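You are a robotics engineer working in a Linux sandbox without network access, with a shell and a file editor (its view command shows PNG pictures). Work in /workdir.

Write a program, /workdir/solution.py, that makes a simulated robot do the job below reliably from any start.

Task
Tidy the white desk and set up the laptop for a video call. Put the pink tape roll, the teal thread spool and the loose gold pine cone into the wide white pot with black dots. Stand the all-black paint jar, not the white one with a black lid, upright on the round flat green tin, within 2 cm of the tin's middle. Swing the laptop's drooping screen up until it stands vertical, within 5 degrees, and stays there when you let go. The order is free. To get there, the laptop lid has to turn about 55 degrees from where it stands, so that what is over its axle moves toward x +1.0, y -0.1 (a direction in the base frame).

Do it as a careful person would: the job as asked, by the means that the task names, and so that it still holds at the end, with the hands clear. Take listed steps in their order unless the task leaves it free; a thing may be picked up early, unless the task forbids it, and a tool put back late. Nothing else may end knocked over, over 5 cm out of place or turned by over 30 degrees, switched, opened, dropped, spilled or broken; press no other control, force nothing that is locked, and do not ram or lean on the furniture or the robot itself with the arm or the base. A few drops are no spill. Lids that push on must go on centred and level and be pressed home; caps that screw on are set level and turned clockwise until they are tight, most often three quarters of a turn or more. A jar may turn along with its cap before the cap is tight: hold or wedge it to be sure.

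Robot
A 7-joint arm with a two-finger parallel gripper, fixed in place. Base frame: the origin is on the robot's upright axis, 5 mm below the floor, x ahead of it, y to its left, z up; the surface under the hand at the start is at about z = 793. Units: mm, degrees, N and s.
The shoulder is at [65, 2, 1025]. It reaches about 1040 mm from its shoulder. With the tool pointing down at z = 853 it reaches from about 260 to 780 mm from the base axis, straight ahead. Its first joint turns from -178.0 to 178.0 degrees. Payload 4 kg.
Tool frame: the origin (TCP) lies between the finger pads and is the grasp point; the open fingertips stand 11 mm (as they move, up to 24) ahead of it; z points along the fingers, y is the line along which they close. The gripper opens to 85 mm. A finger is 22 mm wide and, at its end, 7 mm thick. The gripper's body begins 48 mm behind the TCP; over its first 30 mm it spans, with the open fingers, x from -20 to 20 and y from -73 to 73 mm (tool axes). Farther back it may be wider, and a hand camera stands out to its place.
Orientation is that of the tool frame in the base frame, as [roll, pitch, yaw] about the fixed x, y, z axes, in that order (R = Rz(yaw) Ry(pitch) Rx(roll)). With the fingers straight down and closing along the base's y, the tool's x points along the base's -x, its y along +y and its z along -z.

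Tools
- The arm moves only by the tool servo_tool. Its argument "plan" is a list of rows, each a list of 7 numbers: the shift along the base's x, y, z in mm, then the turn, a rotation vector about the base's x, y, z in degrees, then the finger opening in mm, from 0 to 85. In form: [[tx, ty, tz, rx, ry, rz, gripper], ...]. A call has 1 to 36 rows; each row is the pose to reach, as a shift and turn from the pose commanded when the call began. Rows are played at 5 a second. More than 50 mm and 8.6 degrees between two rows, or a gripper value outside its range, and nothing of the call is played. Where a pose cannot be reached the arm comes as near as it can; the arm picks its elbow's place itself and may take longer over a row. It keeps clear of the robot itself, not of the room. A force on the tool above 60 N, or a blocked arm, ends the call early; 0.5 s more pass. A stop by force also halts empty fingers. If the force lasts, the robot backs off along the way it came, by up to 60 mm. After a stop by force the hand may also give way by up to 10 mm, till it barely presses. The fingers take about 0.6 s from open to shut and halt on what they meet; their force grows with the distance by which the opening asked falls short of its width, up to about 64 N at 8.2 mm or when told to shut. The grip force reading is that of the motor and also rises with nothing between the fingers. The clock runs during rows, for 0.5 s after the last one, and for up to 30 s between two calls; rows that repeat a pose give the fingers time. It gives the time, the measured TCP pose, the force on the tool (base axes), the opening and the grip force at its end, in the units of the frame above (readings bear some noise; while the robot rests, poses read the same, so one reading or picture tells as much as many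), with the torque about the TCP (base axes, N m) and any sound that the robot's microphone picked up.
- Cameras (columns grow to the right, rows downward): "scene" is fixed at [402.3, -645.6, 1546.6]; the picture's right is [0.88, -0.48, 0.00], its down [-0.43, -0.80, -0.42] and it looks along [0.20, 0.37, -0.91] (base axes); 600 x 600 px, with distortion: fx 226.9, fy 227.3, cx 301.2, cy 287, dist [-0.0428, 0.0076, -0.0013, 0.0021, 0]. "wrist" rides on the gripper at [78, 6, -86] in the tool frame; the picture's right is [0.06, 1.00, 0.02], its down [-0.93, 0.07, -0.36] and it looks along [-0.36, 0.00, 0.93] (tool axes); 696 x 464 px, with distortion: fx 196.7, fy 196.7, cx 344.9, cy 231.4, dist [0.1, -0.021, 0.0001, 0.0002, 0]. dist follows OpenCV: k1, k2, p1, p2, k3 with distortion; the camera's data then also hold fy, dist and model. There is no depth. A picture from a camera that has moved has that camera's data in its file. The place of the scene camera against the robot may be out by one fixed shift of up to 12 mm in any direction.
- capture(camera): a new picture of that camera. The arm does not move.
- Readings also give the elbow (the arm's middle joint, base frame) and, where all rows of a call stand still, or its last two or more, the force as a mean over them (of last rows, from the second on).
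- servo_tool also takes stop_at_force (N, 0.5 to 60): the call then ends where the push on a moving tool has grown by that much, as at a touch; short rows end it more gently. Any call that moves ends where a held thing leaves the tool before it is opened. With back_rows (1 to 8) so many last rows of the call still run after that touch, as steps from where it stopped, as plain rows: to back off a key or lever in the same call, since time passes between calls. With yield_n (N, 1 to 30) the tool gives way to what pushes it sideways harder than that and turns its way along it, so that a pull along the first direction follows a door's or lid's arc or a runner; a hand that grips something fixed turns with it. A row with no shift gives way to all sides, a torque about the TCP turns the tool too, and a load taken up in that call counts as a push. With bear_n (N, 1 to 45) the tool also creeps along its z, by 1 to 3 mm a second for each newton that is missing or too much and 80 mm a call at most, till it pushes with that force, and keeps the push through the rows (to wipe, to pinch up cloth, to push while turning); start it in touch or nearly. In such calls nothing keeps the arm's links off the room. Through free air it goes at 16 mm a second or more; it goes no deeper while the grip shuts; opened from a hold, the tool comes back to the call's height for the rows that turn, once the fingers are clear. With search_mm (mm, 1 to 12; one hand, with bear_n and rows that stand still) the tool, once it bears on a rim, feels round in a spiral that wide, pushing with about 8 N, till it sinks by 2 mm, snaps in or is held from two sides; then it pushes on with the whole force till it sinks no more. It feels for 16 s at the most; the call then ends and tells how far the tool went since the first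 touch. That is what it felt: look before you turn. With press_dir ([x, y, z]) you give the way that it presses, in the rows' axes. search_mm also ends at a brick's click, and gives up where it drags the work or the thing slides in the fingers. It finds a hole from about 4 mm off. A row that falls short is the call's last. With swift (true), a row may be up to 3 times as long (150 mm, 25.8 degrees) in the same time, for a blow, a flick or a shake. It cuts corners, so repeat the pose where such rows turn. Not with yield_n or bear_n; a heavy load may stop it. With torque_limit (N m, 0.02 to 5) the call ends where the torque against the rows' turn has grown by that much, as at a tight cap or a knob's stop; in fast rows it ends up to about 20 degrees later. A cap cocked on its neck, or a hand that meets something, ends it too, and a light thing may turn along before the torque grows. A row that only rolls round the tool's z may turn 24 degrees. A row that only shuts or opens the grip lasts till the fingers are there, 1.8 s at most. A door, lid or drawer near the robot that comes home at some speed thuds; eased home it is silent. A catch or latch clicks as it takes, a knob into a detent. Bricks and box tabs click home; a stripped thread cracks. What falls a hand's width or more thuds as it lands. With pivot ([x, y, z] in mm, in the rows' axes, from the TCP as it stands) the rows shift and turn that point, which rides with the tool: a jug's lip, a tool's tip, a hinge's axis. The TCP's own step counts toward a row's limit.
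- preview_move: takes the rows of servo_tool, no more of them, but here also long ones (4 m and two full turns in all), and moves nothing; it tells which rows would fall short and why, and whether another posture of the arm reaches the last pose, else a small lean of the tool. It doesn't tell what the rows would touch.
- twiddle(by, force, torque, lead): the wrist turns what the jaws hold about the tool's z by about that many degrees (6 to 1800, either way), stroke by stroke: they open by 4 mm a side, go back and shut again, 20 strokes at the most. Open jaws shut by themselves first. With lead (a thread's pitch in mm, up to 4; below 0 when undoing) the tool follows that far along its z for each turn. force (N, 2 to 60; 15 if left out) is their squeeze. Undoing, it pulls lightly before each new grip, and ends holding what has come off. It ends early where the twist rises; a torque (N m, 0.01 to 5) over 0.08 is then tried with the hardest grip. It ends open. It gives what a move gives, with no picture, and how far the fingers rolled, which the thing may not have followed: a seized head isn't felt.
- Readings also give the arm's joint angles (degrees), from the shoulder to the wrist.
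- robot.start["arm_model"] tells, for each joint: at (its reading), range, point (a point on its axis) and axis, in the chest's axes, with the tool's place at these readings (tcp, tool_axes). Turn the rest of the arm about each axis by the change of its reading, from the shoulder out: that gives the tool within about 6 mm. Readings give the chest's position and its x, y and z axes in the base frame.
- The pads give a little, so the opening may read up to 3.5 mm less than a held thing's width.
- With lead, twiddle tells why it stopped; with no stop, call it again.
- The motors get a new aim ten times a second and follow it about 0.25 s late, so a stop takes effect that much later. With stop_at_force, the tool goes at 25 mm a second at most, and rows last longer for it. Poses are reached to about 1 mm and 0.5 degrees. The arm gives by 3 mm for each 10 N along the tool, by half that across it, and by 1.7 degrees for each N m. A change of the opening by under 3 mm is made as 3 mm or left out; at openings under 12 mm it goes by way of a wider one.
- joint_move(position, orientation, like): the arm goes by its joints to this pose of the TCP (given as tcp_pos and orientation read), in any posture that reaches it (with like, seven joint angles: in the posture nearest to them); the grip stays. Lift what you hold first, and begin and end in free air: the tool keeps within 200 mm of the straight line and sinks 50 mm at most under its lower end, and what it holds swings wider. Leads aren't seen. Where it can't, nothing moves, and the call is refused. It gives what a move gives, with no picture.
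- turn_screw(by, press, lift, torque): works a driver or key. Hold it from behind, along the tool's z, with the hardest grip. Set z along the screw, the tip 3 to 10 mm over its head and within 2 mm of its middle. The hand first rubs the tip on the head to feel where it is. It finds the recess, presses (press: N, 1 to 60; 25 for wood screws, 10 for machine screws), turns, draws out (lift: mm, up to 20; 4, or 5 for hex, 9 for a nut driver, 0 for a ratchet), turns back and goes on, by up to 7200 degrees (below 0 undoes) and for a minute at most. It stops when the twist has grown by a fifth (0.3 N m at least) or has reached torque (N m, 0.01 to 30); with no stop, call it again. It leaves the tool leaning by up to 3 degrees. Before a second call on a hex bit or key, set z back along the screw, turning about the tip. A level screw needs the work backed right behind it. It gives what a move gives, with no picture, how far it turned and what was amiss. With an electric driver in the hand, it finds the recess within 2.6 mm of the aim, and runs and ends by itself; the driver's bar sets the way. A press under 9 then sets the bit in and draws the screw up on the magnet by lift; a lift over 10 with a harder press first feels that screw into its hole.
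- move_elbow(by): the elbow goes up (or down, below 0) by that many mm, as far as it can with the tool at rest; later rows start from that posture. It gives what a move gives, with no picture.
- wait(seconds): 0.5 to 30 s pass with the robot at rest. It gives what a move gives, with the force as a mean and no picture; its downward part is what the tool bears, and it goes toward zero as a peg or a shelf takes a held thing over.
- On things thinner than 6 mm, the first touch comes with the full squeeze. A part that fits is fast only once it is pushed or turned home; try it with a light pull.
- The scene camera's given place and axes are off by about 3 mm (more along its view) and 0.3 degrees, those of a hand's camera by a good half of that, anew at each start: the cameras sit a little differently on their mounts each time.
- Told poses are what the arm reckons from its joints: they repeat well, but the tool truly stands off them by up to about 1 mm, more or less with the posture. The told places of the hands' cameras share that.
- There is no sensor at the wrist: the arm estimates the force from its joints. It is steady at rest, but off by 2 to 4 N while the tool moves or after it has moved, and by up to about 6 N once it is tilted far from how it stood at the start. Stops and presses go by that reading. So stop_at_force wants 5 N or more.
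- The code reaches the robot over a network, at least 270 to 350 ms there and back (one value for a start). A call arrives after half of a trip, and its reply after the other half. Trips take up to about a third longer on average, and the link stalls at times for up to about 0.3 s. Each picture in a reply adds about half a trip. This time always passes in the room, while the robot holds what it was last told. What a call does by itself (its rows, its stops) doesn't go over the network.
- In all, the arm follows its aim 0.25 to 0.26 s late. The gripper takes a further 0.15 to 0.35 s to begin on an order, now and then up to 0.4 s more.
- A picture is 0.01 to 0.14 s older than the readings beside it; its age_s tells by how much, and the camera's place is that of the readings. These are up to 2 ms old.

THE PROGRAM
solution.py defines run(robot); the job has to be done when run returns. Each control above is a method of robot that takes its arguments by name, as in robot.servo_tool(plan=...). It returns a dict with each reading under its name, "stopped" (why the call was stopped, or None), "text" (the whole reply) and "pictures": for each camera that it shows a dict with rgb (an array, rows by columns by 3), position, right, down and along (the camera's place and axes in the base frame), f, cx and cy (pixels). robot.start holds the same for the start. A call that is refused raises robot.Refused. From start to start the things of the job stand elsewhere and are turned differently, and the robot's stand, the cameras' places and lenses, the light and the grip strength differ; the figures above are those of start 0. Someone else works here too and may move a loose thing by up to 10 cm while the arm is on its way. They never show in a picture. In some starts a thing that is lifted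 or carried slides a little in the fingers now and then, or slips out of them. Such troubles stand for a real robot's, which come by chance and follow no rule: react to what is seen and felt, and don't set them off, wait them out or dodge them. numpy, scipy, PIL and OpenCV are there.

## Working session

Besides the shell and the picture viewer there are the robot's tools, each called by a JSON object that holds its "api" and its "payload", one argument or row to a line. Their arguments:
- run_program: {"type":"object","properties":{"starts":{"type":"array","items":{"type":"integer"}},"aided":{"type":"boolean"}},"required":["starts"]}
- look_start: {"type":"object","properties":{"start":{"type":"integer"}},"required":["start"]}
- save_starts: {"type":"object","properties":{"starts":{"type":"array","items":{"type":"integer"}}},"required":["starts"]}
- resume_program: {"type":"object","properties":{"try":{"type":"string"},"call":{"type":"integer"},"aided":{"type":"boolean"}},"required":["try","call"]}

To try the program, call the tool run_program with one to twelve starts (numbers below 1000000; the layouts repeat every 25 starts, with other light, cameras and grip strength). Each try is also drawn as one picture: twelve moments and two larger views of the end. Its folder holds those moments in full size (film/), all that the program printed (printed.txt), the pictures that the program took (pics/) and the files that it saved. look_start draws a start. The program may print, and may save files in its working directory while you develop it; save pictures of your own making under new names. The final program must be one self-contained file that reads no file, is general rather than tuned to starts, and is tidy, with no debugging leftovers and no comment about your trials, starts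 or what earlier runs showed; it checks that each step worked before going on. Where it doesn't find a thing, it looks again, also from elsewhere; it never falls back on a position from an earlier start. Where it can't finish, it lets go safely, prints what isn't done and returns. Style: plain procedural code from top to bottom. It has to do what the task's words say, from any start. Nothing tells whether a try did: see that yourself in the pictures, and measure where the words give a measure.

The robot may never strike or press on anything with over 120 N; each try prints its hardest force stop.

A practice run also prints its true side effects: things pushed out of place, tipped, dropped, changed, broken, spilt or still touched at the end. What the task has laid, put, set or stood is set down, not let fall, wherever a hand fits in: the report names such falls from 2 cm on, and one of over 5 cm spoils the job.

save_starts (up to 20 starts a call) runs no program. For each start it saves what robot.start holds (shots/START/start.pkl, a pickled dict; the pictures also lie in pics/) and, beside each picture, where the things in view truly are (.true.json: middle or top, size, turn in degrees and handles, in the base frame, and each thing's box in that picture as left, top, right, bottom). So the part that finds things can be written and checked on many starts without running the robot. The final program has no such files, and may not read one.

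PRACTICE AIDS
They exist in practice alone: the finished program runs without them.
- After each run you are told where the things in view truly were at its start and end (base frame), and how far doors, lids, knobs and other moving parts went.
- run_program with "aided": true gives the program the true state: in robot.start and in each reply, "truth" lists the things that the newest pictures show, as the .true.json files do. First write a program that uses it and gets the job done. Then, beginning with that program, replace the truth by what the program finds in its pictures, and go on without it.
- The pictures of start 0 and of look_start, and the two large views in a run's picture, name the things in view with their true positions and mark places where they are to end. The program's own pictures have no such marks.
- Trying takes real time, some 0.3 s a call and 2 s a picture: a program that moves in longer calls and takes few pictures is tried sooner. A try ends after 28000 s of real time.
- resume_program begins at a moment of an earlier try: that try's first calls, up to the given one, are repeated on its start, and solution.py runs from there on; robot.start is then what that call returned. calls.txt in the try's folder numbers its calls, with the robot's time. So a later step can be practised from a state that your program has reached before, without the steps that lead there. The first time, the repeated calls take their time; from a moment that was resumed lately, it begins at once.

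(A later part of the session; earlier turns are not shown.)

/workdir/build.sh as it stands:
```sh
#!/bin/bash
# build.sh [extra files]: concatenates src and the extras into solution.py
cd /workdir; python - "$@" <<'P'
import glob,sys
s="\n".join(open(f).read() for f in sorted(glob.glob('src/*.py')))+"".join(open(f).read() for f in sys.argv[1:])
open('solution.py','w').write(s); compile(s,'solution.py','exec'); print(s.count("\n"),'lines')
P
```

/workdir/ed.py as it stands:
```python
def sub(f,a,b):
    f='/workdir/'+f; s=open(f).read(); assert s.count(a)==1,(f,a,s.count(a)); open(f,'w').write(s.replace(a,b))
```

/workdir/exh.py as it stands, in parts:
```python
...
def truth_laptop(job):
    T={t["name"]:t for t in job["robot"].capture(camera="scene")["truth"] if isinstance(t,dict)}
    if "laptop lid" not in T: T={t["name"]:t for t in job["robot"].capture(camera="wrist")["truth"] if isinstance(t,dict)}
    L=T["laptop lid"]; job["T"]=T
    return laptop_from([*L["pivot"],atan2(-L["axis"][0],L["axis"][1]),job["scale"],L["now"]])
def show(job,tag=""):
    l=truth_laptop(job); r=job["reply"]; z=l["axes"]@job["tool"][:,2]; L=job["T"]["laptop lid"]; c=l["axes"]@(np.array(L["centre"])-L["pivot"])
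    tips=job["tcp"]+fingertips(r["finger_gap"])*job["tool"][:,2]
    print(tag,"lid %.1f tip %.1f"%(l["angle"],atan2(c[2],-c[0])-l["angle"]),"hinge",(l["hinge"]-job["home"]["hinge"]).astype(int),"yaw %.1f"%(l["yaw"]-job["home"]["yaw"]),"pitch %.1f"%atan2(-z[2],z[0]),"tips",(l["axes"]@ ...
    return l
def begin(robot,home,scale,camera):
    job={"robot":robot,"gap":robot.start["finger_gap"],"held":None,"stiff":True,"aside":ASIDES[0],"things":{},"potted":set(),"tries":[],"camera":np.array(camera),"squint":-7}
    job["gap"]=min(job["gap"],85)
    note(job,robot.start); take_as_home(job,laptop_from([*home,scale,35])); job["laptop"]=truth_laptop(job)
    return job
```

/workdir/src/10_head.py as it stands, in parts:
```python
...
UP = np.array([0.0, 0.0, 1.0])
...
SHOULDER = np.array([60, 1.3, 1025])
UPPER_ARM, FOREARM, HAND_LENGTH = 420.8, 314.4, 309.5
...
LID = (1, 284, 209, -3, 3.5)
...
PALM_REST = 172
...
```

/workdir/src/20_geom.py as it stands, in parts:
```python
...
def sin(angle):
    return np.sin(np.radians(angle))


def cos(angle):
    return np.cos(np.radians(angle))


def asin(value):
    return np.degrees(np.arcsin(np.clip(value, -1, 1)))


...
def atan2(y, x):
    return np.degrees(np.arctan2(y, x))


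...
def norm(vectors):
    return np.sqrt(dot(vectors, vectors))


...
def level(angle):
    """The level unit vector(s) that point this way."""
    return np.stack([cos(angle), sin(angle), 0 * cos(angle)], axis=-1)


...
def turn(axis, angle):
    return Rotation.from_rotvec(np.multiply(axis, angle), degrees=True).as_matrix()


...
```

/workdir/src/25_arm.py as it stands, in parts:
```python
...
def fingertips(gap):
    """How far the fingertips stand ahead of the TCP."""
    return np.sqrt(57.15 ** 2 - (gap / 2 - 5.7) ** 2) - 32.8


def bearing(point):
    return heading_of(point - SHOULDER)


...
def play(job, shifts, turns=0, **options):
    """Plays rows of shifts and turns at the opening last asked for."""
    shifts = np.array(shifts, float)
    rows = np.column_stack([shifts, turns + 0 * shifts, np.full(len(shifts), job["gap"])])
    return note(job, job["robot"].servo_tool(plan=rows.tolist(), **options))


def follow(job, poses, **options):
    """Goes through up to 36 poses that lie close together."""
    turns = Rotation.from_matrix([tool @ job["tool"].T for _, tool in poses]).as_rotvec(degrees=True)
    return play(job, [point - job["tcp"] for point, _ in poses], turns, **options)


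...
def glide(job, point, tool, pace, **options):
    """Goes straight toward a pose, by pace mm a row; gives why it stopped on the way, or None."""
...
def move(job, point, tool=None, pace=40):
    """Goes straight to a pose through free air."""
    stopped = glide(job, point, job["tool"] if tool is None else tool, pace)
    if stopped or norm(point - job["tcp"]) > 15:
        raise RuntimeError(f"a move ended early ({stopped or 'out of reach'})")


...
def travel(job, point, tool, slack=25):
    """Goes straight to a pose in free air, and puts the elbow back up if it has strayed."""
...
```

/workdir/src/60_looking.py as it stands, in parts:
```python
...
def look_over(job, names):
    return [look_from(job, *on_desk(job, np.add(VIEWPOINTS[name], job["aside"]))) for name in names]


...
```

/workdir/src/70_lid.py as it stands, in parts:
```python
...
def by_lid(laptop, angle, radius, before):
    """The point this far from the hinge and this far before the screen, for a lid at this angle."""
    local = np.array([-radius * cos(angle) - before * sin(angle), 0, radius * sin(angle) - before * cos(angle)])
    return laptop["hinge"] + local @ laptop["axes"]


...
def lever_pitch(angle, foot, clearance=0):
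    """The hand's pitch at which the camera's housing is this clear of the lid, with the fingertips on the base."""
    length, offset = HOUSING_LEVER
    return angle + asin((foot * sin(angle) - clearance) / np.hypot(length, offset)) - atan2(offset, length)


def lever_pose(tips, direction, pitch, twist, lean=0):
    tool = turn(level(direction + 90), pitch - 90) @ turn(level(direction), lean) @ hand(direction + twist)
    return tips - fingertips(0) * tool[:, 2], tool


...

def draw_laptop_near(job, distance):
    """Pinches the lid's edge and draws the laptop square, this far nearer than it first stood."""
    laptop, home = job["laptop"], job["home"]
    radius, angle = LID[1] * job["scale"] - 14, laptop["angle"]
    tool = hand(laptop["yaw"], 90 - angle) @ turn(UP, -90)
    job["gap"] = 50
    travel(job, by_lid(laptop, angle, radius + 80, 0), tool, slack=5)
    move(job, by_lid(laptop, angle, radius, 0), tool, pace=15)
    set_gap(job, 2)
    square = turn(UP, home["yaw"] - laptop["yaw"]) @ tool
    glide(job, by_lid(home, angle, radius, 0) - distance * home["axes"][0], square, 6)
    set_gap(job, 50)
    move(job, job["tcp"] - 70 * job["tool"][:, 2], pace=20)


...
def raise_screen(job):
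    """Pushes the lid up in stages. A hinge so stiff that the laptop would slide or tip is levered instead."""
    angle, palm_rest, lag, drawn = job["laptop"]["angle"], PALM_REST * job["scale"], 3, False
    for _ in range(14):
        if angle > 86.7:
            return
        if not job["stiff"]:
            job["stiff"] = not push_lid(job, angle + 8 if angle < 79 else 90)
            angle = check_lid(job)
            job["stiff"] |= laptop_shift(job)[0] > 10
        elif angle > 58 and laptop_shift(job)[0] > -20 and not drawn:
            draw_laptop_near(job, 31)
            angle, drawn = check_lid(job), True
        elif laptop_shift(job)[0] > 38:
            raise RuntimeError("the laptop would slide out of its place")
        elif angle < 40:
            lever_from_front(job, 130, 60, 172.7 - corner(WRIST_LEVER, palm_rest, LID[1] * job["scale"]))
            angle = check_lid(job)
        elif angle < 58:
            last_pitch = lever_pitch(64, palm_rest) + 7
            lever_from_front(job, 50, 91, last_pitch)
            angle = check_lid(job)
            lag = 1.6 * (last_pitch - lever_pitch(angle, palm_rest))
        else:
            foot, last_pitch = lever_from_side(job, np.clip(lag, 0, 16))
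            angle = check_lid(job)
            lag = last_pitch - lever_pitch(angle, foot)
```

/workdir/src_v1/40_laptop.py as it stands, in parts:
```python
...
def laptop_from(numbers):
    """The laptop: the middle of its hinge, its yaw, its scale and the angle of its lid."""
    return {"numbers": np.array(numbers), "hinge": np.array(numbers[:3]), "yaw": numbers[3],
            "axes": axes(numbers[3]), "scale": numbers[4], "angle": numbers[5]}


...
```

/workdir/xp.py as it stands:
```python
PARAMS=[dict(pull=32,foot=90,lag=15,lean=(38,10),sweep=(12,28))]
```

```bash
cd /workdir && python - <<'E'
from ed import sub
sub('src/70_lid.py','''def draw_laptop_near(job, distance):
    """Pinches the lid's edge and draws the laptop square, this far nearer than it first stood."""
    laptop, home = job["laptop"], job["home"]
    radius, angle = LID[1] * job["scale"] - 14, laptop["angle"]
''','''def draw_laptop_near(job, distance, swivel):
    """Pinches the lid's edge and draws the laptop nearer than it first stood, its left side most."""
    laptop, home = job["laptop"], job["home"]
    radius, angle, yaw = LID[1] * job["scale"] - 14, laptop["angle"], home["yaw"] + swivel
    goal = laptop_from([*(by_lid(home, 0, 140 + distance, 0) + 140 * level(yaw)), yaw, job["scale"], angle])
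''')
sub('src/70_lid.py','''    square = turn(UP, home["yaw"] - laptop["yaw"]) @ tool
    glide(job, by_lid(home, angle, radius, 0) - distance * home["axes"][0], square, 6)
''','''    glide(job, by_lid(goal, angle, radius, 0), turn(UP, yaw - laptop["yaw"]) @ tool, 4)
''')
sub('src/70_lid.py','draw_laptop_near(job, 31)','draw_laptop_near(job, 32, 8)')
E
cat > x4.py <<'E'

def stroke(job,foot=90,pull=30,cmd=92,lean=12,twist=50,y=198,back=22,ramp_=18,bear=45):
    laptop=job["laptop"]=truth_laptop(job); d=laptop["yaw"]
    tips = laptop["hinge"] + np.array([-foot, y, 9]) @ laptop["axes"]
    pitch = lever_pitch(laptop["angle"], foot, 14); last=lever_pitch(cmd,foot+pull)
    way = [lever_pose(tips + part * (80 * UP - 120 * laptop["axes"][0]), d, pitch, twist, lean) for part in np.linspace(1, 0, 10)]
    P,R=lever_pose(tips-pull*level(d)-19*UP,d,last,twist,lean); print("span %.0f"%norm(P-HAND_LENGTH*R[:,2]-SHOULDER))
    job["gap"]=0; travel(job,*way[0],slack=5); follow(job,way[1:])
    press={"bear_n":44,"press_dir":[0,0,-1]}
    play(job,[0*UP]*6,**dict(press,bear_n=15))
    play(job,[0*UP]*6,**press); show(job,"pressed")
    press={"bear_n":bear,"press_dir":(-UP*cos(back)-level(d)*sin(back)).tolist()}
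    rows=np.arange(1,37)[:,None]
    play(job,-level(d)*np.interp(rows,[0,ramp_,27,36],[0,pull,pull,pull/2]),level(d+90)*np.interp(rows,[0,27,36],[0,last-pitch,last-pitch-14]),pivot=(fingertips(0)*job["tool"][:,2]).tolist(),**press)
    show(job,"cmd %.0f"%last); print(np.round(job["reply"]["joint angles"]), job["reply"].get("sound"), job["reply"]["stopped"])
    play(job,rows[:6]*(7*UP-3*level(d))); move(job,job["tcp"]+60*UP-70*level(d),pace=20)
    return show(job,"after")
def run(robot):
    job=begin(robot,[822,-195,900,-4.7],1.0,[75.2,.6,-86.3])
    if DRAW: draw_laptop_near(job,*DRAW); show(job,"drawn"); look_over(job,["high left"])
    for p in PARAMS:
        if stroke(job,**p)["angle"]>88: break
E
echo "DRAW=(32,8);PARAMS=[dict(pull=32,foot=82,cmd=92),dict(pull=32,foot=82,cmd=94)]" > xp.py; ./build.sh exh.py x4.py xp.py
```

```text
1170 lines
```

{"api": "resume_program", "payload": {
  "try": "030_start254",
  "call": 66,
  "aided": true
}}

```text
start 254: the program ran to its end; ended at 252 s after 36 calls; force stops 2, the hardest at 81 N; side effects: none; picture: runs/042_start254/film.png
truly, at the start (base frame, mm): paper tape roll middle [435.0, 172.0, 810.0], turned 179.0 degrees; polka dot pot middle [535.0, -656.0, 869.0], turned -95.0 degrees; thread spool middle [509.0, 210.0, 832.0], turned -107.0 degrees; pine cone middle [508.0, 125.0, 836.0], turned -110.0 degrees; chalk paint pot middle [443.0, 311.0, 842.0], turned 139.0 degrees; wax tin middle [616.0, 279.0, 827.0], turned -83.0 degrees; laptop lid middle [705.0, -185.0, 982.0], turned to 35.0 degrees (shut 0.0, open 125.0); note slip middle [469.0, -42.0, 803.0], its own corners [[428.0, 25.0, 803.0], [425.0, -107.0, 803.0], [510.0, -108.0, 803.0], [512.0, 24.0, 803.0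]], 100% lying open; note slip middle [467.0, -190.0, 803.0], its own corners [[421.0, -126.0, 803.0], [428.0, -258.0, 803.0], [513.0, -254.0, 803.0], [505.0, -122.0, 803.0]], 100% lying open; laptop middle [679.0, -183.0, 886.0], turned -95.0 degrees; chalk paint pot middle [725.0, 188.0, 842.0], turned -91.0 degrees
truly, at the end (base frame, mm): paper tape roll middle [435.0, 172.0, 810.0], turned 179.0 degrees; polka dot pot middle [535.0, -656.0, 869.0], turned -95.0 degrees; thread spool middle [509.0, 210.0, 832.0], turned -107.0 degrees; pine cone middle [508.0, 125.0, 836.0], turned -110.0 degrees; chalk paint pot middle [443.0, 311.0, 842.0], turned 139.0 degrees; wax tin middle [616.0, 279.0, 827.0], turned -83.0 degrees; laptop lid middle [784.0, -190.0, 1043.0], turned to 85.6 degrees (shut 0.0, open 125.0); laptop middle [652.0, -176.0, 886.0], turned -96.0 degrees; laptop riser middle [655.0, -179.0, 839.0], turned -95.0 degrees; chalk paint pot middle [725.0, 188.0, 842.0], turned -91.0 degrees; bead jar middle [848.0, 85.0, 876.0], turned -112.0 degrees; note slip middle [469.0, -42.0, 803.0], its own corners [[428.0, 25.0, 803.0], [425.0, -107.0, 803.0], [510.0, -108.0, 803.0], [512.0, 24.0, 803.0]], 100% lying open; note slip middle [467.0, -190.0, 803.0], its own corners [[421.0, -126.0, 803.0], [428.0, -258.0, 803.0], [513.0, -254.0, 803.0], [505.0, -122.0, 803.0]], 100% lying open; arm lamp middle [841.0, 159.0, 1082.0], turned -91.0 degrees; pine cone topiary middle [795.0, 320.0, 936.0], turned -77.0 degrees; laptop power key middle [523.0, -348.0, 897.0], slid to -0.0 (shut 0.0, open 3.0)
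truly, parts that move: laptop lid turns from 0 (shut) to 125 (open) degrees: 35 at the start, 35 to 85.6 on the way, 85.6 at the end; laptop power key slides from 0 (shut) to 3 (open) mm: -0 at the start, -0 to -0 on the way, -0 at the end; arm lamp switch turns from -9 (shut) to 9 (open) degrees: -9 at the start, -9 to -9 on the way, -9 at the end
drawn lid 62.6 tip -0.2 hinge [-32   4   0] yaw 0.1 pitch 63.0 tips [-146   -2  283] F [-1  0 -1] M [-0.2 -0.1 -0.1] 49.9 
span 726
pressed lid 62.5 tip -0.0 hinge [-31   4   0] yaw -0.4 pitch 53.4 tips [-82 196   3] F [-16   0  43] M [-0.3 -0.  -0.3] 0.0 
cmd 103 lid 83.3 tip -0.1 hinge [-28   4   0] yaw -1.0 pitch 91.5 tips [-107  195   -2] F [-1 -1  2] M [-0.2  0.   0. ] 0.0 row 29: the force on the tool passed its limit at
[ -2.  54.  10.  45. -20.  84.  56.] None stopped in row 29: the force on the tool passed its limit at 81 N (the readings are from after the stop); the commanded pose is now the measured one
after lid 83.3 tip -0.1 hinge [-28   4   0] yaw -1.0 pitch 92.3 tips [-196  195   99] F [3 1 0] M [-0.3  0.4  0. ] 0.0 
span 742
pressed lid 83.3 tip -0.1 hinge [-27   3   0] yaw -1.0 pitch 78.1 tips [-82 199  -1] F [-14  -2  43] M [-0.1  0.6  0. ] 0.0 
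cmd 105 lid 85.5 tip 0.1 hinge [-27   4   0] yaw -1.6 pitch 92.1 tips [-102  198   -2] F [0 0 2] M [-0.1  0.2  0. ] 0.0 row 27: the force on the tool passed its limit at
[ -5.  56.   0.  40. -12.  85.  50.] None stopped in row 27: the force on the tool passed its limit at 81 N (the readings are from after the stop); the commanded pose is now the measured one
after lid 85.6 tip -0.0 hinge [-27   4   0] yaw -1.6 pitch 92.7 tips [-192  197   99] F [1 0 1] M [-0.2  0.1  0. ] 0.0
```

```bash
cd /workdir && for f in runs/029_*/log.txt runs/030_*/log.txt runs/025_*/log.txt; do echo "$(echo $f | cut -d/ -f2) $(grep 'lever' $f | grep 'stopped' | sed -E 's/.*lever_from_(.).*row ([0-9]+): the (force on the tool passed its limit at ([0-9]+)|arm was (b)).*/\1\2:\4\5/' | tr '\n' ' ') | $(tail -1 $(dirname $f)/printed.txt | cut -c1-200 | sed "s/\['.*//")"; done
```

```text
029_start250  | p 42.5 [0,-1];p 48.7 [0,-1];p 56.4 [0,-1];p 63.8 [-1,-1];p 71.2 [-2,-1];p 78.6 [-1,-1];p 86.0 [-1,-1];p 89.7 [-1,-1] 
029_start255 s36:b s36:b  | p 35.7 [0,-1];F 44.4 [0,-1];F 67.2 [-1,0];D 65.6 [-23,0];S 84.1 [-23,1];S 88.9 [-23,1] 
029_start260  | p 36.0 [3,0];F 53.8 [1,2];F 63.6 [-2,2];D 55.9 [7,-1];F 74.8 [-37,-2];S 82.1 [-41,-3];S 88.0 [-45,-5] 
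029_start270 s3:60  | p 35.3 [1,-1];F 54.1 [1,0];F 64.9 [0,0];D 64.3 [-27,0];S 89.2 [-27,0] 
030_start251 f30:75  | p 35.2 [1,0];F 48.3 [12,0];F 64.3 [11,1];D 64.2 [-26,1];S 88.3 [-25,1] 
030_start252  | p 42.2 [0,0];p 49.0 [1,-1];p 56.5 [0,-1];p 64.1 [0,-1];p 71.7 [-1,0];p 79.2 [0,0];p 89.9 [0,0] 
030_start253  | p 35.1 [2,0];F 44.9 [2,0];F 64.4 [1,0];D 63.4 [-27,2];S 88.6 [-25,1] 
030_start254 f30:67 f36:b s35:79 s25:60 s6:b s15:b  | p 35.4 [3,0];F 42.1 [21,2];F 63.3 [24,2];D 62.1 [-30,2];S 79.3 [-14,9];S 79.3 [37,18];S 79.4 [51,22] 
030_start258  | p 42.8 [0,0];p 50.3 [0,0];p 58.4 [-1,0];p 66.4 [-2,0];p 74.2 [-2,0];p 81.9 [-2,1];p 89.7 [-1,0] 
030_start259 s36:b  | p 35.4 [2,0];F 44.6 [4,0];F 64.8 [3,-1];D 64.9 [-27,2];S 89.5 [-27,2] 
030_start271  | p 37.0 [2,-1];F 46.6 [0,0];F 64.5 [-2,0];D 64.1 [-31,1];S 92.8 [-35,1] 
030_start274  | p 35.2 [2,1];F 52.0 [2,0];F 66.0 [1,0];D 64.9 [-28,1];S 88.1 [-27,0] 
025_*  | grep: runs/025_*/log.txt: No such file or directory
tail: option used in invalid context -- 1
```

```bash
cd /workdir && echo "DRAW=(75,0);PARAMS=[dict(pull=32,foot=82,cmd=92),dict(pull=32,foot=82,cmd=94)]" > xp.py; ./build.sh exh.py x4.py xp.py
```

```text
1170 lines
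```

{"api": "resume_program", "payload": {
  "try": "030_start254",
  "call": 66,
  "aided": true
}}

```text
start 254: the program ran to its end; ended at 254 s after 36 calls; force stops 2, the hardest at 73 N; side effects: none; picture: runs/043_start254/film.png
truly, at the start (base frame, mm): paper tape roll middle [435.0, 172.0, 810.0], turned 179.0 degrees; polka dot pot middle [535.0, -656.0, 869.0], turned -95.0 degrees; thread spool middle [509.0, 210.0, 832.0], turned -107.0 degrees; pine cone middle [508.0, 125.0, 836.0], turned -110.0 degrees; chalk paint pot middle [443.0, 311.0, 842.0], turned 139.0 degrees; wax tin middle [616.0, 279.0, 827.0], turned -83.0 degrees; laptop lid middle [705.0, -185.0, 982.0], turned to 35.0 degrees (shut 0.0, open 125.0); note slip middle [469.0, -42.0, 803.0], its own corners [[428.0, 25.0, 803.0], [425.0, -107.0, 803.0], [510.0, -108.0, 803.0], [512.0, 24.0, 803.0]], 100% lying open; note slip middle [467.0, -190.0, 803.0], its own corners [[421.0, -126.0, 803.0], [428.0, -258.0, 803.0], [513.0, -254.0, 803.0], [505.0, -122.0, 803.0]], 100% lying open; laptop middle [679.0, -183.0, 886.0], turned -95.0 degrees; chalk paint pot middle [725.0, 188.0, 842.0], turned -91.0 degrees
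truly, at the end (base frame, mm): paper tape roll middle [435.0, 172.0, 810.0], turned 179.0 degrees; polka dot pot middle [535.0, -656.0, 869.0], turned -95.0 degrees; thread spool middle [509.0, 210.0, 832.0], turned -107.0 degrees; pine cone middle [508.0, 125.0, 836.0], turned -110.0 degrees; chalk paint pot middle [443.0, 311.0, 842.0], turned 139.0 degrees; wax tin middle [616.0, 279.0, 827.0], turned -83.0 degrees; laptop lid middle [740.0, -188.0, 1043.0], turned to 86.0 degrees (shut 0.0, open 125.0); laptop middle [606.0, -176.0, 886.0], turned -95.0 degrees; note slip middle [469.0, -42.0, 803.0], its own corners [[428.0, 25.0, 803.0], [425.0, -107.0, 803.0], [510.0, -108.0, 803.0], [512.0, 24.0, 803.0]], 100% lying open; laptop riser middle [651.0, -181.0, 839.0], turned -94.0 degrees; chalk paint pot middle [725.0, 188.0, 842.0], turned -91.0 degrees; bead jar middle [848.0, 85.0, 876.0], turned -112.0 degrees; note slip middle [467.0, -190.0, 803.0], its own corners [[421.0, -126.0, 803.0], [428.0, -258.0, 803.0], [513.0, -254.0, 803.0], [505.0, -122.0, 803.0]], 100% lying open; arm lamp middle [841.0, 159.0, 1082.0], turned -91.0 degrees; pine cone topiary middle [795.0, 320.0, 936.0], turned -77.0 degrees; laptop power key middle [481.0, -351.0, 897.0], slid to -0.0 (shut 0.0, open 3.0)
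truly, parts that move: laptop lid turns from 0 (shut) to 125 (open) degrees: 35 at the start, 35 to 86 on the way, 86 at the end; laptop power key slides from 0 (shut) to 3 (open) mm: -0 at the start, -0 to -0 on the way, -0 at the end; arm lamp switch turns from -9 (shut) to 9 (open) degrees: -9 at the start, -9 to -9 on the way, -9 at the end
drawn lid 62.5 tip -0.4 hinge [-73   6   0] yaw 0.1 pitch 62.4 tips [-150    1  284] F [ 0  0 -1] M [-0.1  0.1 -0.1] 49.9 
span 686
pressed lid 62.4 tip 0.0 hinge [-72   6   0] yaw -0.4 pitch 53.6 tips [-82 196   3] F [-15  -1  45] M [-0.  -0.2 -0. ] 0.0 
cmd 103 lid 82.6 tip -0.3 hinge [-71   6   0] yaw -0.4 pitch 90.9 tips [-108  196   -2] F [-2 -2  2] M [-0.1 -0.2 -0.1] 0.0 row 29: the force on the tool passed its limit at
[  0.  46.  12.  62. -20.  76.  59.] None stopped in row 29: the force on the tool passed its limit at 73 N (the readings are from after the stop); the commanded pose is now the measured one
after lid 82.6 tip -0.3 hinge [-71   6   0] yaw -0.4 pitch 92.2 tips [-198  195   99] F [2 0 0] M [-0.   0.2 -0. ] 0.0 
span 699
pressed lid 82.6 tip 0.1 hinge [-70   5   0] yaw -0.4 pitch 77.0 tips [-81 199  -1] F [-14   0  44] M [-0.6  0.3 -0.1] 0.0 
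cmd 105 lid 86.0 tip 0.0 hinge [-72   7   0] yaw -0.4 pitch 91.0 tips [-101  196   -2] F [0 0 0] M [-0.2  0.2 -0.1] 0.0 row 27: the force on the tool passed its limit at
[ -4.  47.   1.  59. -13.  75.  53.] None stopped in row 27: the force on the tool passed its limit at 62 N (the readings are from after the stop); the commanded pose is now the measured one
after lid 86.0 tip 0.0 hinge [-72   7   0] yaw -0.4 pitch 92.3 tips [-191  197   99] F [ 2  0 -2] M [-0.2  0.4  0. ] 0.0
```

```bash
cd /workdir && python - <<'E'
s=open('x4.py').read()
a=s.index('    play(job,-level(d)*np.interp'); b=s.index('    show(job,"cmd')
s=s[:a]+'''    st=play(job,-level(d)*np.interp(rows,[0,ramp_],[0,pull]),level(d+90)*np.interp(rows,[0,36],[0,last-pitch]),pivot=(fingertips(0)*job["tool"][:,2]).tolist(),**press)
    if not st:
        show(job,"loaded"); play(job,0*rows[:8]*UP,-level(d+90)*rows[:8]*1.5,pivot=(fingertips(0)*job["tool"][:,2]).tolist(),**press)
'''+s[b:]
open('x4.py','w').write(s)
E
echo "DRAW=None;PARAMS=[dict(pull=18,foot=72,cmd=95,back=18),dict(pull=18,foot=65,cmd=99,back=18)]" > xp.py; ./build.sh exh.py x4.py xp.py
```

```text
1172 lines
```

{"api": "resume_program", "payload": {
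  "try": "030_start254",
  "call": 66,
  "aided": true
}}

```text
start 254: the program ran to its end; ended at 231 s after 24 calls; force stops 0; side effects: none; picture: runs/044_start254/film.png
truly, at the start (base frame, mm): paper tape roll middle [435.0, 172.0, 810.0], turned 179.0 degrees; polka dot pot middle [535.0, -656.0, 869.0], turned -95.0 degrees; thread spool middle [509.0, 210.0, 832.0], turned -107.0 degrees; pine cone middle [508.0, 125.0, 836.0], turned -110.0 degrees; chalk paint pot middle [443.0, 311.0, 842.0], turned 139.0 degrees; wax tin middle [616.0, 279.0, 827.0], turned -83.0 degrees; laptop lid middle [705.0, -185.0, 982.0], turned to 35.0 degrees (shut 0.0, open 125.0); note slip middle [469.0, -42.0, 803.0], its own corners [[428.0, 25.0, 803.0], [425.0, -107.0, 803.0], [510.0, -108.0, 803.0], [512.0, 24.0, 803.0]], 100% lying open; note slip middle [467.0, -190.0, 803.0], its own corners [[421.0, -126.0, 803.0], [428.0, -258.0, 803.0], [513.0, -254.0, 803.0], [505.0, -122.0, 803.0]], 100% lying open; laptop middle [679.0, -183.0, 886.0], turned -95.0 degrees; chalk paint pot middle [725.0, 188.0, 842.0], turned -91.0 degrees
truly, at the end (base frame, mm): paper tape roll middle [435.0, 172.0, 810.0], turned 179.0 degrees; polka dot pot middle [535.0, -656.0, 869.0], turned -95.0 degrees; thread spool middle [509.0, 210.0, 832.0], turned -107.0 degrees; pine cone middle [508.0, 125.0, 836.0], turned -110.0 degrees; chalk paint pot middle [443.0, 311.0, 842.0], turned 139.0 degrees; wax tin middle [616.0, 279.0, 827.0], turned -83.0 degrees; laptop lid middle [804.0, -197.0, 1043.0], turned to 84.7 degrees (shut 0.0, open 125.0); laptop middle [676.0, -169.0, 886.0], turned -102.0 degrees; bead jar middle [848.0, 85.0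, 876.0], turned -112.0 degrees; laptop riser middle [666.0, -176.0, 839.0], turned -98.0 degrees; chalk paint pot middle [725.0, 188.0, 842.0], turned -91.0 degrees; note slip middle [469.0, -42.0, 803.0], its own corners [[428.0, 25.0, 803.0], [425.0, -107.0, 803.0], [510.0, -108.0, 803.0], [512.0, 24.0, 803.0]], 100% lying open; arm lamp middle [841.0, 159.0, 1082.0], turned -91.0 degrees; pine cone topiary middle [795.0, 320.0, 936.0], turned -77.0 degrees; note slip middle [467.0, -190.0, 803.0], its own corners [[421.0, -126.0, 803.0], [428.0, -258.0, 803.0], [513.0, -254.0, 803.0], [505.0, -122.0, 803.0]], 100% lying open; arm lamp cord middle [1004.0, 76.0, 829.0]
truly, parts that move: laptop lid turns from 0 (shut) to 125 (open) degrees: 35 at the start, 35 to 84.7 on the way, 84.7 at the end; arm lamp switch turns from -9 (shut) to 9 (open) degrees: -9 at the start, -9 to -9 on the way, -9 at the end
span 726
pressed lid 62.5 tip -0.1 hinge [-29   2   0] yaw -1.1 pitch 50.5 tips [-71 199   3] F [-10  -2  42] M [0.  0.1 0.1] 0.0 
cmd 98 lid 83.6 tip -0.0 hinge [-24   1   0] yaw -2.8 pitch 85.7 tips [-89 199  -2] F [0 0 1] M [-0.2  0.2  0. ] 0.0 row 36: the arm was blocked (hand on something ou
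[ -1.  53.  12.  48. -22.  77.  58.] None stopped in row 36: the arm was blocked (hand on something outside); the commanded pose is now the measured one
after lid 83.6 tip -0.0 hinge [-24   1   0] yaw -2.8 pitch 86.5 tips [-177  197   98] F [ 1 -1 -1] M [-0.2  0.2  0.1] 0.0 
span 752
pressed lid 83.6 tip -0.0 hinge [-24   1   0] yaw -2.8 pitch 73.3 tips [-64 198   0] F [-15  -6  43] M [-0.   0.7  0.1] 0.0 
cmd 99 lid 84.7 tip -0.0 hinge [-5 -5  0] yaw -7.4 pitch 86.8 tips [-94 195   1] F [1 1 1] M [-0.3  0.1  0. ] 0.0 row 36: the arm was blocked (hand on something ou
[ -5.  59.  -0.  34. -12.  83.  49.] None stopped in row 36: the arm was blocked (hand on something outside); the commanded pose is now the measured one
after lid 84.7 tip -0.0 hinge [-5 -5  0] yaw -7.4 pitch 88.3 tips [-184  189  104] F [ 0 -1 -2] M [ 0.1  0.  -0.1] 0.0
```

```bash
cd /workdir && cat > x5.py <<'E'

def edge_pitch(angle,foot,R=48,L=287):
    x,z=foot-L*cos(angle),L*sin(angle)+6
    return 90+atan2(x,z)-asin(R/np.hypot(x,z))
def stroke(job,foot=90,pull=15,aim=88,lag=0,lean=12,twist=130,y=198,ramp_=12,clear=22):
    laptop=job["laptop"]=truth_laptop(job); d=laptop["yaw"]
    tips = laptop["hinge"] + np.array([-foot, y, 9]) @ laptop["axes"]
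    pitch = edge_pitch(laptop["angle"], foot, 48+clear); last=edge_pitch(aim,foot)+lag
    way = [lever_pose(tips + part * (50 * UP - 100 * laptop["axes"][0]), d, pitch, twist, lean) for part in np.linspace(1, 0, 10)]
    P,R=lever_pose(tips-9*UP,d,last-lag,twist,lean); print("span %.0f"%norm(P-HAND_LENGTH*R[:,2]-SHOULDER))
    job["gap"]=0; travel(job,*way[0],slack=5); follow(job,way[1:])
    press={"bear_n":44,"press_dir":[0,0,-1]}
    play(job,[0*UP]*6,**dict(press,bear_n=15))
    play(job,[0*UP]*6,**press); show(job,"pressed")
    rows=np.arange(1,25)[:,None]
    st=play(job,-level(d)*np.interp(rows,[0,ramp_],[0,pull]),level(d+90)*np.interp(rows,[0,24],[0,last-pitch]),pivot=(fingertips(0)*job["tool"][:,2]).tolist(),**press)
    if not st:
        show(job,"loaded"); play(job,0*rows[:8]*UP,-level(d+90)*rows[:8]*1.5,pivot=(fingertips(0)*job["tool"][:,2]).tolist(),**press)
    l=show(job,"cmd %.0f"%last); print(np.round(job["reply"]["joint angles"]), job["reply"].get("sound"), job["reply"]["stopped"],"model pitch %.1f"%edge_pitch(l["angle"],foot))
    play(job,rows[:6]*(7*UP-3*level(d))); move(job,job["tcp"]+30*UP-70*level(d),pace=20)
    return show(job,"after")
def run(robot):
    job=begin(robot,HOME,1.0,[75.2,.6,-86.3])
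    if DRAW: draw_laptop_near(job,*DRAW); show(job,"drawn"); look_over(job,["high left"])
    for p in PARAMS:
        if stroke(job,**p)["angle"]>88: break
E
echo "HOME=[822,-195,900,-4.7];DRAW=None;PARAMS=[dict(lag=5),dict(lag=10)]" > xp.py; ./build.sh exh.py x5.py xp.py
```

```text
1174 lines
```

{"api": "resume_program", "payload": {
  "try": "040_start254",
  "call": 79,
  "aided": true
}}

```text
start 254: the program ran to its end; ended at 247 s after 23 calls; force stops 0; side effects: none; picture: runs/045_start254/film.png
truly, at the start (base frame, mm): paper tape roll middle [435.0, 172.0, 810.0], turned 179.0 degrees; polka dot pot middle [535.0, -656.0, 869.0], turned -95.0 degrees; thread spool middle [509.0, 210.0, 832.0], turned -107.0 degrees; pine cone middle [508.0, 125.0, 836.0], turned -110.0 degrees; chalk paint pot middle [443.0, 311.0, 842.0], turned 139.0 degrees; wax tin middle [616.0, 279.0, 827.0], turned -83.0 degrees; laptop lid middle [705.0, -185.0, 982.0], turned to 35.0 degrees (shut 0.0, open 125.0); note slip middle [469.0, -42.0, 803.0], its own corners [[428.0, 25.0, 803.0], [425.0, -107.0, 803.0], [510.0, -108.0, 803.0], [512.0, 24.0, 803.0]], 100% lying open; note slip middle [467.0, -190.0, 803.0], its own corners [[421.0, -126.0, 803.0], [428.0, -258.0, 803.0], [513.0, -254.0, 803.0], [505.0, -122.0, 803.0]], 100% lying open; laptop middle [679.0, -183.0, 886.0], turned -95.0 degrees; chalk paint pot middle [725.0, 188.0, 842.0], turned -91.0 degrees
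truly, at the end (base frame, mm): paper tape roll middle [435.0, 172.0, 810.0], turned 179.0 degrees; polka dot pot middle [535.0, -656.0, 869.0], turned -95.0 degrees; thread spool middle [509.0, 210.0, 832.0], turned -107.0 degrees; pine cone middle [508.0, 125.0, 836.0], turned -110.0 degrees; chalk paint pot middle [443.0, 311.0, 842.0], turned 139.0 degrees; wax tin middle [616.0, 279.0, 827.0], turned -83.0 degrees; laptop lid middle [793.0, -190.0, 1043.0], turned to 84.7 degrees (shut 0.0, open 125.0); laptop middle [663.0, -174.0, 886.0], turned -97.0 degrees; chalk paint pot middle [725.0, 188.0, 842.0], turned -91.0 degrees; bead jar middle [848.0, 85.0, 876.0], turned -112.0 degrees; laptop riser middle [658.0, -176.0, 839.0], turned -96.0 degrees; note slip middle [469.0, -42.0, 803.0], its own corners [[428.0, 25.0, 803.0], [425.0, -107.0, 803.0], [510.0, -108.0, 803.0], [512.0, 24.0, 803.0]], 100% lying open; arm lamp middle [841.0, 159.0, 1082.0], turned -91.0 degrees; note slip middle [467.0, -190.0, 803.0], its own corners [[421.0, -126.0, 803.0], [428.0, -258.0, 803.0], [513.0, -254.0, 803.0], [505.0, -122.0, 803.0]], 100% lying open; pine cone topiary middle [795.0, 320.0, 936.0], turned -77.0 degrees; arm lamp switch middle [900.0, 217.0, 834.0], turned to -9.0 degrees (shut -9.0, open 9.0)
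truly, parts that move: laptop lid turns from 0 (shut) to 125 (open) degrees: 35 at the start, 35 to 84.7 on the way, 84.7 at the end; arm lamp switch turns from -9 (shut) to 9 (open) degrees: -9 at the start, -9 to -9 on the way, -9 at the end
span 731
pressed lid 83.5 tip 0.1 hinge [-23   2   0] yaw -2.8 pitch 86.0 tips [-89 198  -2] F [-13  -1  43] M [-0.8  0.1 -0.2] 0.0 
cmd 101 lid 84.3 tip 0.1 hinge [-20   2   0] yaw -3.9 pitch 96.3 tips [-96 195  -1] F [2 1 1] M [-0.4  0.2  0. ] 0.0 row 24: the arm was blocked (hand on something ou
[ -5.  69.   1.  12. -14. 104. 124.] None stopped in row 24: the arm was blocked (hand on something outside); the commanded pose is now the measured one model pitch 92.6
after lid 84.3 tip 0.1 hinge [-20   2   0] yaw -3.9 pitch 96.4 tips [-185  194   69] F [ 4 -1 -2] M [0.1 0.6 0.2] 0.0 
span 737
pressed lid 84.3 tip 0.1 hinge [-19   2   0] yaw -3.9 pitch 86.8 tips [-90 198  -2] F [-14  -4  43] M [-0.5  0.3 -0.1] 0.0 
cmd 106 lid 84.7 tip 0.0 hinge [-16   3   0] yaw -2.2 pitch 96.0 tips [-90 196  -2] F [0 0 0] M [-0.4  0.1 -0.1] 0.0 row 18: the arm was blocked (hand on something ou
[ -5.  74.  -1.   2. -12. 110. 122.] None stopped in row 18: the arm was blocked (hand on something outside); the commanded pose is now the measured one model pitch 93.0
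after lid 84.7 tip 0.0 hinge [-16   3   0] yaw -2.2 pitch 96.2 tips [-180  199   70] F [1 0 0] M [-0.1  0.4  0.1] 0.0
```

```bash
cd /workdir && cat > x6.py <<'E'

def edge_pitch(angle,foot,R=38,L=287):
    x,z=foot-L*cos(angle),L*sin(angle)+6
    return 90+atan2(x,z)-asin(R/np.hypot(x,z))
def stroke(job,aim=66,lag=0,pull=12,twist=130,clearance=60,y=100,n=30):
    laptop=job["laptop"]=truth_laptop(job); scale=job["scale"]
    foot = laptop["hinge"] + np.array([-PALM_REST, y, 0]) * scale @ laptop["axes"]
    d = bearing(foot) if laptop["angle"]<50 else laptop["yaw"]
    back = -level(d) / cos(d - laptop["yaw"])
    edge = LID[1] * scale * level(laptop["angle"]) - [PALM_REST * scale, 11, 0]
    pitch, depth = atan2(edge[1], edge[0]) - asin(clearance / norm(edge)), np.sqrt(norm(edge) ** 2 - clearance ** 2)
    way = []
    for part in np.linspace(0, 1, 16):
        now = 88 + (pitch - 88) * part ** 1.5
        out, height, _ = edge + level(now - 90) * (clearance + 15 * (1 - part ** 2)) - level(now) * depth * part
        way.append(lever_pose(foot + back * out + UP * (11 + max(height, 0)), d, now, twist))
    if laptop["angle"]>55: way=[lever_pose(foot+11*UP+p*(60*UP+110*back),d,pitch,twist) for p in np.linspace(1,0,8)]
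    last=edge_pitch(aim,PALM_REST*scale,L=284*scale)+lag
    P,R=lever_pose(foot,d,last-lag,twist); print("span %.0f"%norm(P-HAND_LENGTH*R[:,2]-SHOULDER))
    job["gap"]=0; travel(job,*way[0],slack=5); follow(job,way[1:])
    press={"bear_n":44,"press_dir":[0,0,-1]}
    play(job,[0*UP]*6,**dict(press,bear_n=15))
    play(job,[0*UP]*6,**press); show(job,"pressed")
    rows=np.arange(1,n+1)[:,None]
    st=play(job,-level(d)*np.interp(rows,[0,8],[0,pull]),level(d+90)*np.interp(rows,[0,n],[0,last-pitch]),pivot=(fingertips(0)*job["tool"][:,2]).tolist(),**press)
    if not st:
        show(job,"loaded"); play(job,0*rows[:8]*UP,-level(d+90)*rows[:8]*1.5,pivot=(fingertips(0)*job["tool"][:,2]).tolist(),**press)
    l=show(job,"cmd %.1f"%last); print(np.round(job["reply"]["joint angles"]), job["reply"].get("sound"), (job["reply"]["stopped"] or "")[38:75],"model pitch %.1f"%edge_pitch(l["angle"],PALM_REST*scale,L=284*scale))
    play(job,rows[:6]*(7*UP-3*level(d))); move(job,job["tcp"]+30*UP-90*level(d),pace=20)
    return show(job,"after")
def run(robot):
    job=begin(robot,HOME,SCALE,[75.2,.6,-86.3])
    for p in PARAMS:
        if isinstance(p,tuple): move(job,job["tcp"]+100*UP-20*level(0)); look_over(job,["high left"]); draw_laptop_near(job,*p); show(job,"drawn"); look_over(job,["high left"])
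        elif stroke(job,**p)["angle"]>88: break
E
echo "HOME=[822,-195,900,-4.7];SCALE=1.01;PARAMS=[dict(aim=64,lag=4),(36,0),dict(aim=88,lag=3)]" > xp.py; ./build.sh exh.py x6.py xp.py
```

```text
1183 lines
```

{"api": "resume_program", "payload": {
  "try": "030_start254",
  "call": 26,
  "aided": true
}}

```text
start 254: the program ran to its end; ended at 171 s after 40 calls; force stops 0; side effects: none; picture: runs/046_start254/film.png
truly, at the start (base frame, mm): paper tape roll middle [435.0, 172.0, 810.0], turned 179.0 degrees; polka dot pot middle [535.0, -656.0, 869.0], turned -95.0 degrees; thread spool middle [509.0, 210.0, 832.0], turned -107.0 degrees; pine cone middle [508.0, 125.0, 836.0], turned -110.0 degrees; chalk paint pot middle [443.0, 311.0, 842.0], turned 139.0 degrees; wax tin middle [616.0, 279.0, 827.0], turned -83.0 degrees; laptop lid middle [705.0, -185.0, 982.0], turned to 35.0 degrees (shut 0.0, open 125.0); note slip middle [469.0, -42.0, 803.0], its own corners [[428.0, 25.0, 803.0], [425.0, -107.0, 803.0], [510.0, -108.0, 803.0], [512.0, 24.0, 803.0]], 100% lying open; note slip middle [467.0, -190.0, 803.0], its own corners [[421.0, -126.0, 803.0], [428.0, -258.0, 803.0], [513.0, -254.0, 803.0], [505.0, -122.0, 803.0]], 100% lying open; laptop middle [679.0, -183.0, 886.0], turned -95.0 degrees; chalk paint pot middle [725.0, 188.0, 842.0], turned -91.0 degrees
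truly, at the end (base frame, mm): paper tape roll middle [435.0, 172.0, 810.0], turned 179.0 degrees; polka dot pot middle [535.0, -656.0, 869.0], turned -95.0 degrees; thread spool middle [509.0, 210.0, 832.0], turned -107.0 degrees; pine cone middle [508.0, 125.0, 836.0], turned -110.0 degrees; chalk paint pot middle [443.0, 311.0, 842.0], turned 139.0 degrees; wax tin middle [616.0, 279.0, 827.0], turned -83.0 degrees; laptop lid middle [817.0, -205.0, 1032.0], turned to 67.2 degrees (shut 0.0, open 125.0); laptop riser middle [701.0, -181.0, 839.0], turned -99.0 degrees; laptop middle [730.0, -186.0, 886.0], turned -103.0 degrees; note slip middle [469.0, -42.0, 803.0], its own corners [[428.0, 25.0, 803.0], [425.0, -107.0, 803.0], [510.0, -108.0, 803.0], [512.0, 24.0, 803.0]], 100% lying open; note slip middle [467.0, -190.0, 803.0], its own corners [[421.0, -126.0, 803.0], [428.0, -258.0, 803.0], [513.0, -254.0, 803.0], [505.0, -122.0, 803.0]], 100% lying open; laptop power key middle [582.0, -343.0, 897.0], slid to -0.0 (shut 0.0, open 3.0); bead jar middle [848.0, 85.0, 876.0], turned -112.0 degrees; chalk paint pot middle [725.0, 188.0, 842.0], turned -91.0 degrees; note slip middle [464.0, -338.0, 803.0], its own corners [[414.0, -278.0, 803.0], [430.0, -409.0, 803.0], [515.0, -399.0, 803.0], [498.0, -267.0, 803.0]], 100% lying open; arm lamp middle [841.0, 159.0, 1082.0], turned -91.0 degrees
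truly, parts that move: laptop lid turns from 0 (shut) to 125 (open) degrees: 35 at the start, 34.9 to 67.2 on the way, 67.2 at the end; laptop power key slides from 0 (shut) to 3 (open) mm: -0 at the start, -0 to -0 on the way, -0 at the end
span 651
pressed lid 34.9 tip 0.0 hinge [3 0 0] yaw -0.4 pitch 44.6 tips [-174  100    3] F [-15   2  42] M [-0.   0.3 -0.2] 0.0 
cmd 96.2 lid 50.6 tip -0.1 hinge [ 37 -17   0] yaw -5.0 pitch 88.1 tips [-212  100   -4] F [ 2  0 -1] M [-0.2  0.4  0.1] 0.0 row 30: the arm was blocked (hand on something ou
[-10.  46.  -5.  61.   3.  71. 128.] None  (hand on something outside); the com model pitch 78.3
after lid 50.6 tip -0.1 hinge [ 37 -17   0] yaw -5.0 pitch 87.9 tips [-320   96   67] F [ 1  0 -1] M [-0.2  0.1  0. ] 0.0 
drawn lid 50.6 tip -0.1 hinge [ 37 -17   0] yaw -5.0 pitch 35.1 tips [-338  -16  185] F [ 0  0 -1] M [-0.  -0.  -0.1] 49.9 
span 800
pressed lid 50.6 tip -0.1 hinge [ 37 -17   0] yaw -5.0 pitch 70.0 tips [-173  101   -1] F [-19  -1  44] M [-0.1  0.5  0.1] 0.0 
cmd 115.7 lid 67.2 tip 0.1 hinge [ 49 -23   0] yaw -8.0 pitch 98.6 tips [-186  100   -3] F [1 1 0] M [-0.4  0.   0.1] 0.0 row 24: the arm was blocked (hand on something ou
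[ -7.  72.  -2.   4.   1. 113. 128.] None  (hand on something outside); the com model pitch 95.2
after lid 67.2 tip -0.0 hinge [ 49 -23   0] yaw -8.0 pitch 98.6 tips [-295   94   68] F [ 2  0 -1] M [-0.1  0.4 -0.1] 0.0
```

```bash
cd /workdir && echo "HOME=[822,-195,900,-4.7];SCALE=1.01;PARAMS=[dict(aim=78,lag=4,pull=16,n=20),dict(aim=88,lag=6,pull=16,n=20)]" > xp.py; ./build.sh exh.py x6.py xp.py
```

```text
1183 lines
```

{"api": "resume_program", "payload": {
  "try": "030_start254",
  "call": 66,
  "aided": true
}}

```text
start 254: the program ran to its end; ended at 222 s after 24 calls; force stops 0; side effects: none; picture: runs/047_start254/film.png
truly, at the start (base frame, mm): paper tape roll middle [435.0, 172.0, 810.0], turned 179.0 degrees; polka dot pot middle [535.0, -656.0, 869.0], turned -95.0 degrees; thread spool middle [509.0, 210.0, 832.0], turned -107.0 degrees; pine cone middle [508.0, 125.0, 836.0], turned -110.0 degrees; chalk paint pot middle [443.0, 311.0, 842.0], turned 139.0 degrees; wax tin middle [616.0, 279.0, 827.0], turned -83.0 degrees; laptop lid middle [705.0, -185.0, 982.0], turned to 35.0 degrees (shut 0.0, open 125.0); note slip middle [469.0, -42.0, 803.0], its own corners [[428.0, 25.0, 803.0], [425.0, -107.0, 803.0], [510.0, -108.0, 803.0], [512.0, 24.0, 803.0]], 100% lying open; note slip middle [467.0, -190.0, 803.0], its own corners [[421.0, -126.0, 803.0], [428.0, -258.0, 803.0], [513.0, -254.0, 803.0], [505.0, -122.0, 803.0]], 100% lying open; laptop middle [679.0, -183.0, 886.0], turned -95.0 degrees; chalk paint pot middle [725.0, 188.0, 842.0], turned -91.0 degrees
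truly, at the end (base frame, mm): paper tape roll middle [435.0, 172.0, 810.0], turned 179.0 degrees; polka dot pot middle [535.0, -656.0, 869.0], turned -95.0 degrees; thread spool middle [509.0, 210.0, 832.0], turned -107.0 degrees; pine cone middle [508.0, 125.0, 836.0], turned -110.0 degrees; chalk paint pot middle [443.0, 311.0, 842.0], turned 139.0 degrees; wax tin middle [616.0, 279.0, 827.0], turned -83.0 degrees; laptop lid middle [758.0, -190.0, 1033.0], turned to 67.8 degrees (shut 0.0, open 125.0); laptop middle [670.0, -173.0, 886.0], turned -101.0 degrees; note slip middle [469.0, -42.0, 803.0], its own corners [[428.0, 25.0, 803.0], [425.0, -107.0, 803.0], [510.0, -108.0, 803.0], [512.0, 24.0, 803.0]], 100% lying open; laptop riser middle [673.0, -176.0, 839.0], turned -99.0 degrees; note slip middle [467.0, -190.0, 803.0], its own corners [[421.0, -126.0, 803.0], [428.0, -258.0, 803.0], [513.0, -254.0, 803.0], [505.0, -122.0, 803.0]], 100% lying open; laptop power key middle [527.0, -335.0, 897.0], slid to -0.0 (shut 0.0, open 3.0); chalk paint pot middle [725.0, 188.0, 842.0], turned -91.0 degrees; bead jar middle [848.0, 85.0, 876.0], turned -112.0 degrees; note slip middle [464.0, -338.0, 803.0], its own corners [[414.0, -278.0, 803.0], [430.0, -409.0, 803.0], [515.0, -399.0, 803.0], [498.0, -267.0, 803.0]], 100% lying open
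truly, parts that move: laptop lid turns from 0 (shut) to 125 (open) degrees: 35 at the start, 35 to 67.8 on the way, 67.8 at the end; laptop power key slides from 0 (shut) to 3 (open) mm: -0 at the start, -0 to -0 on the way, -0 at the end
span 687
pressed lid 62.5 tip -0.1 hinge [-31   3   0] yaw -1.0 pitch 85.3 tips [-174  101   -3] F [-13   1  44] M [-0.  1.  0.] 0.0 
cmd 108.6 lid 67.7 tip -0.0 hinge [-19  -2   0] yaw -3.9 pitch 98.2 tips [-184  101   -3] F [-2 -1  3] M [-0.2  0.3 -0.1] 0.0 row 18: the arm was blocked (hand on something ou
[ -7.  50.  -1.  53.   1.  85. 131.] None  (hand on something outside); the com model pitch 95.6
after lid 67.7 tip -0.0 hinge [-19  -2   0] yaw -3.9 pitch 98.2 tips [-292   95   67] F [ 1  1 -2] M [-0.4  0.3 -0. ] 0.0 
span 742
pressed lid 67.6 tip 0.1 hinge [-19  -2   0] yaw -3.9 pitch 89.9 tips [-174  101   -4] F [-14   1  44] M [-0.8  0.5  0. ] 0.0 
cmd 118.7 lid 67.8 tip 0.1 hinge [-11  -5   0] yaw -6.3 pitch 98.3 tips [-183  101   -3] F [ 2  0 -1] M [-0.1  0.4 -0.1] 0.0 row 11: the arm was blocked (hand on something ou
[ -7.  52.  -1.  48.   0.  88. 128.] None  (hand on something outside); the com model pitch 95.7
after lid 67.8 tip 0.1 hinge [-11  -5   0] yaw -6.3 pitch 98.3 tips [-291   96   68] F [ 1  1 -2] M [-0.4  0.1  0.1] 0.0
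```

```bash
cd /workdir && sed -i 's/ramp_=18,bear=45/ramp_=8,bear=45,n=18/; s/rows=np.arange(1,37)\[:,None\]/rows=np.arange(1,n+1)[:,None]/; s/np.interp(rows,\[0,36\],\[0,last-pitch\])/np.interp(rows,[0,n],[0,last-pitch])/' x4.py && echo "DRAW=None;PARAMS=[dict(pull=30,foot=70,cmd=99,back=22,lean=22)]" > xp.py; ./build.sh exh.py x4.py xp.py
```

```text
1172 lines
```

{"api": "resume_program", "payload": {
  "try": "040_start254",
  "call": 79,
  "aided": true
}}

```text
start 254: the program ran to its end; ended at 228 s after 13 calls; force stops 0; side effects: none; picture: runs/048_start254/film.png
truly, at the start (base frame, mm): paper tape roll middle [435.0, 172.0, 810.0], turned 179.0 degrees; polka dot pot middle [535.0, -656.0, 869.0], turned -95.0 degrees; thread spool middle [509.0, 210.0, 832.0], turned -107.0 degrees; pine cone middle [508.0, 125.0, 836.0], turned -110.0 degrees; chalk paint pot middle [443.0, 311.0, 842.0], turned 139.0 degrees; wax tin middle [616.0, 279.0, 827.0], turned -83.0 degrees; laptop lid middle [705.0, -185.0, 982.0], turned to 35.0 degrees (shut 0.0, open 125.0); note slip middle [469.0, -42.0, 803.0], its own corners [[428.0, 25.0, 803.0], [425.0, -107.0, 803.0], [510.0, -108.0, 803.0], [512.0, 24.0, 803.0]], 100% lying open; note slip middle [467.0, -190.0, 803.0], its own corners [[421.0, -126.0, 803.0], [428.0, -258.0, 803.0], [513.0, -254.0, 803.0], [505.0, -122.0, 803.0]], 100% lying open; laptop middle [679.0, -183.0, 886.0], turned -95.0 degrees; chalk paint pot middle [725.0, 188.0, 842.0], turned -91.0 degrees
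truly, at the end (base frame, mm): paper tape roll middle [435.0, 172.0, 810.0], turned 179.0 degrees; polka dot pot middle [535.0, -656.0, 869.0], turned -95.0 degrees; thread spool middle [509.0, 210.0, 832.0], turned -107.0 degrees; pine cone middle [508.0, 125.0, 836.0], turned -110.0 degrees; chalk paint pot middle [443.0, 311.0, 842.0], turned 139.0 degrees; wax tin middle [616.0, 279.0, 827.0], turned -83.0 degrees; laptop lid middle [819.0, -199.0, 1043.0], turned to 83.9 degrees (shut 0.0, open 125.0); laptop middle [693.0, -173.0, 886.0], turned -102.0 degrees; bead jar middle [848.0, 85.0, 876.0], turned -112.0 degrees; laptop riser middle [669.0, -174.0, 839.0], turned -98.0 degrees; chalk paint pot middle [725.0, 188.0, 842.0], turned -91.0 degrees; note slip middle [469.0, -42.0, 803.0], its own corners [[428.0, 25.0, 803.0], [425.0, -107.0, 803.0], [510.0, -108.0, 803.0], [512.0, 24.0, 803.0]], 100% lying open; arm lamp middle [841.0, 159.0, 1082.0], turned -91.0 degrees; note slip middle [467.0, -190.0, 803.0], its own corners [[421.0, -126.0, 803.0], [428.0, -258.0, 803.0], [513.0, -254.0, 803.0], [505.0, -122.0, 803.0]], 100% lying open; pine cone topiary middle [795.0, 320.0, 936.0], turned -77.0 degrees; laptop power key middle [547.0, -332.0, 897.0], slid to -0.0 (shut 0.0, open 3.0)
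truly, parts that move: laptop lid turns from 0 (shut) to 125 (open) degrees: 35 at the start, 35 to 83.9 on the way, 83.9 at the end; arm lamp switch turns from -9 (shut) to 9 (open) degrees: -9 at the start, -9 to -9 on the way, -9 at the end; laptop power key slides from 0 (shut) to 3 (open) mm: -0 at the start, -0 to -0 on the way, -0 at the end
span 755
pressed lid 83.5 tip 0.1 hinge [-23   2   0] yaw -2.8 pitch 74.4 tips [-70 198   1] F [-14  -1  42] M [-0.6  0.5 -0.1] 0.0 
cmd 105 lid 83.9 tip -0.0 hinge [12 -7  0] yaw -7.4 pitch 92.5 tips [-126  193    1] F [ 0  0 -2] M [0.1 0.2 0. ] 0.0 row 18: the arm was blocked (hand on something ou
[ -9.  62.   2.  29. -23.  90.  53.] None stopped in row 18: the arm was blocked (hand on something outside); the commanded pose is now the measured one
after lid 83.9 tip -0.0 hinge [12 -7  0] yaw -7.4 pitch 94.2 tips [-216  186  107] F [-1  0  0] M [-0.2 -0.1 -0.1] 0.0
```

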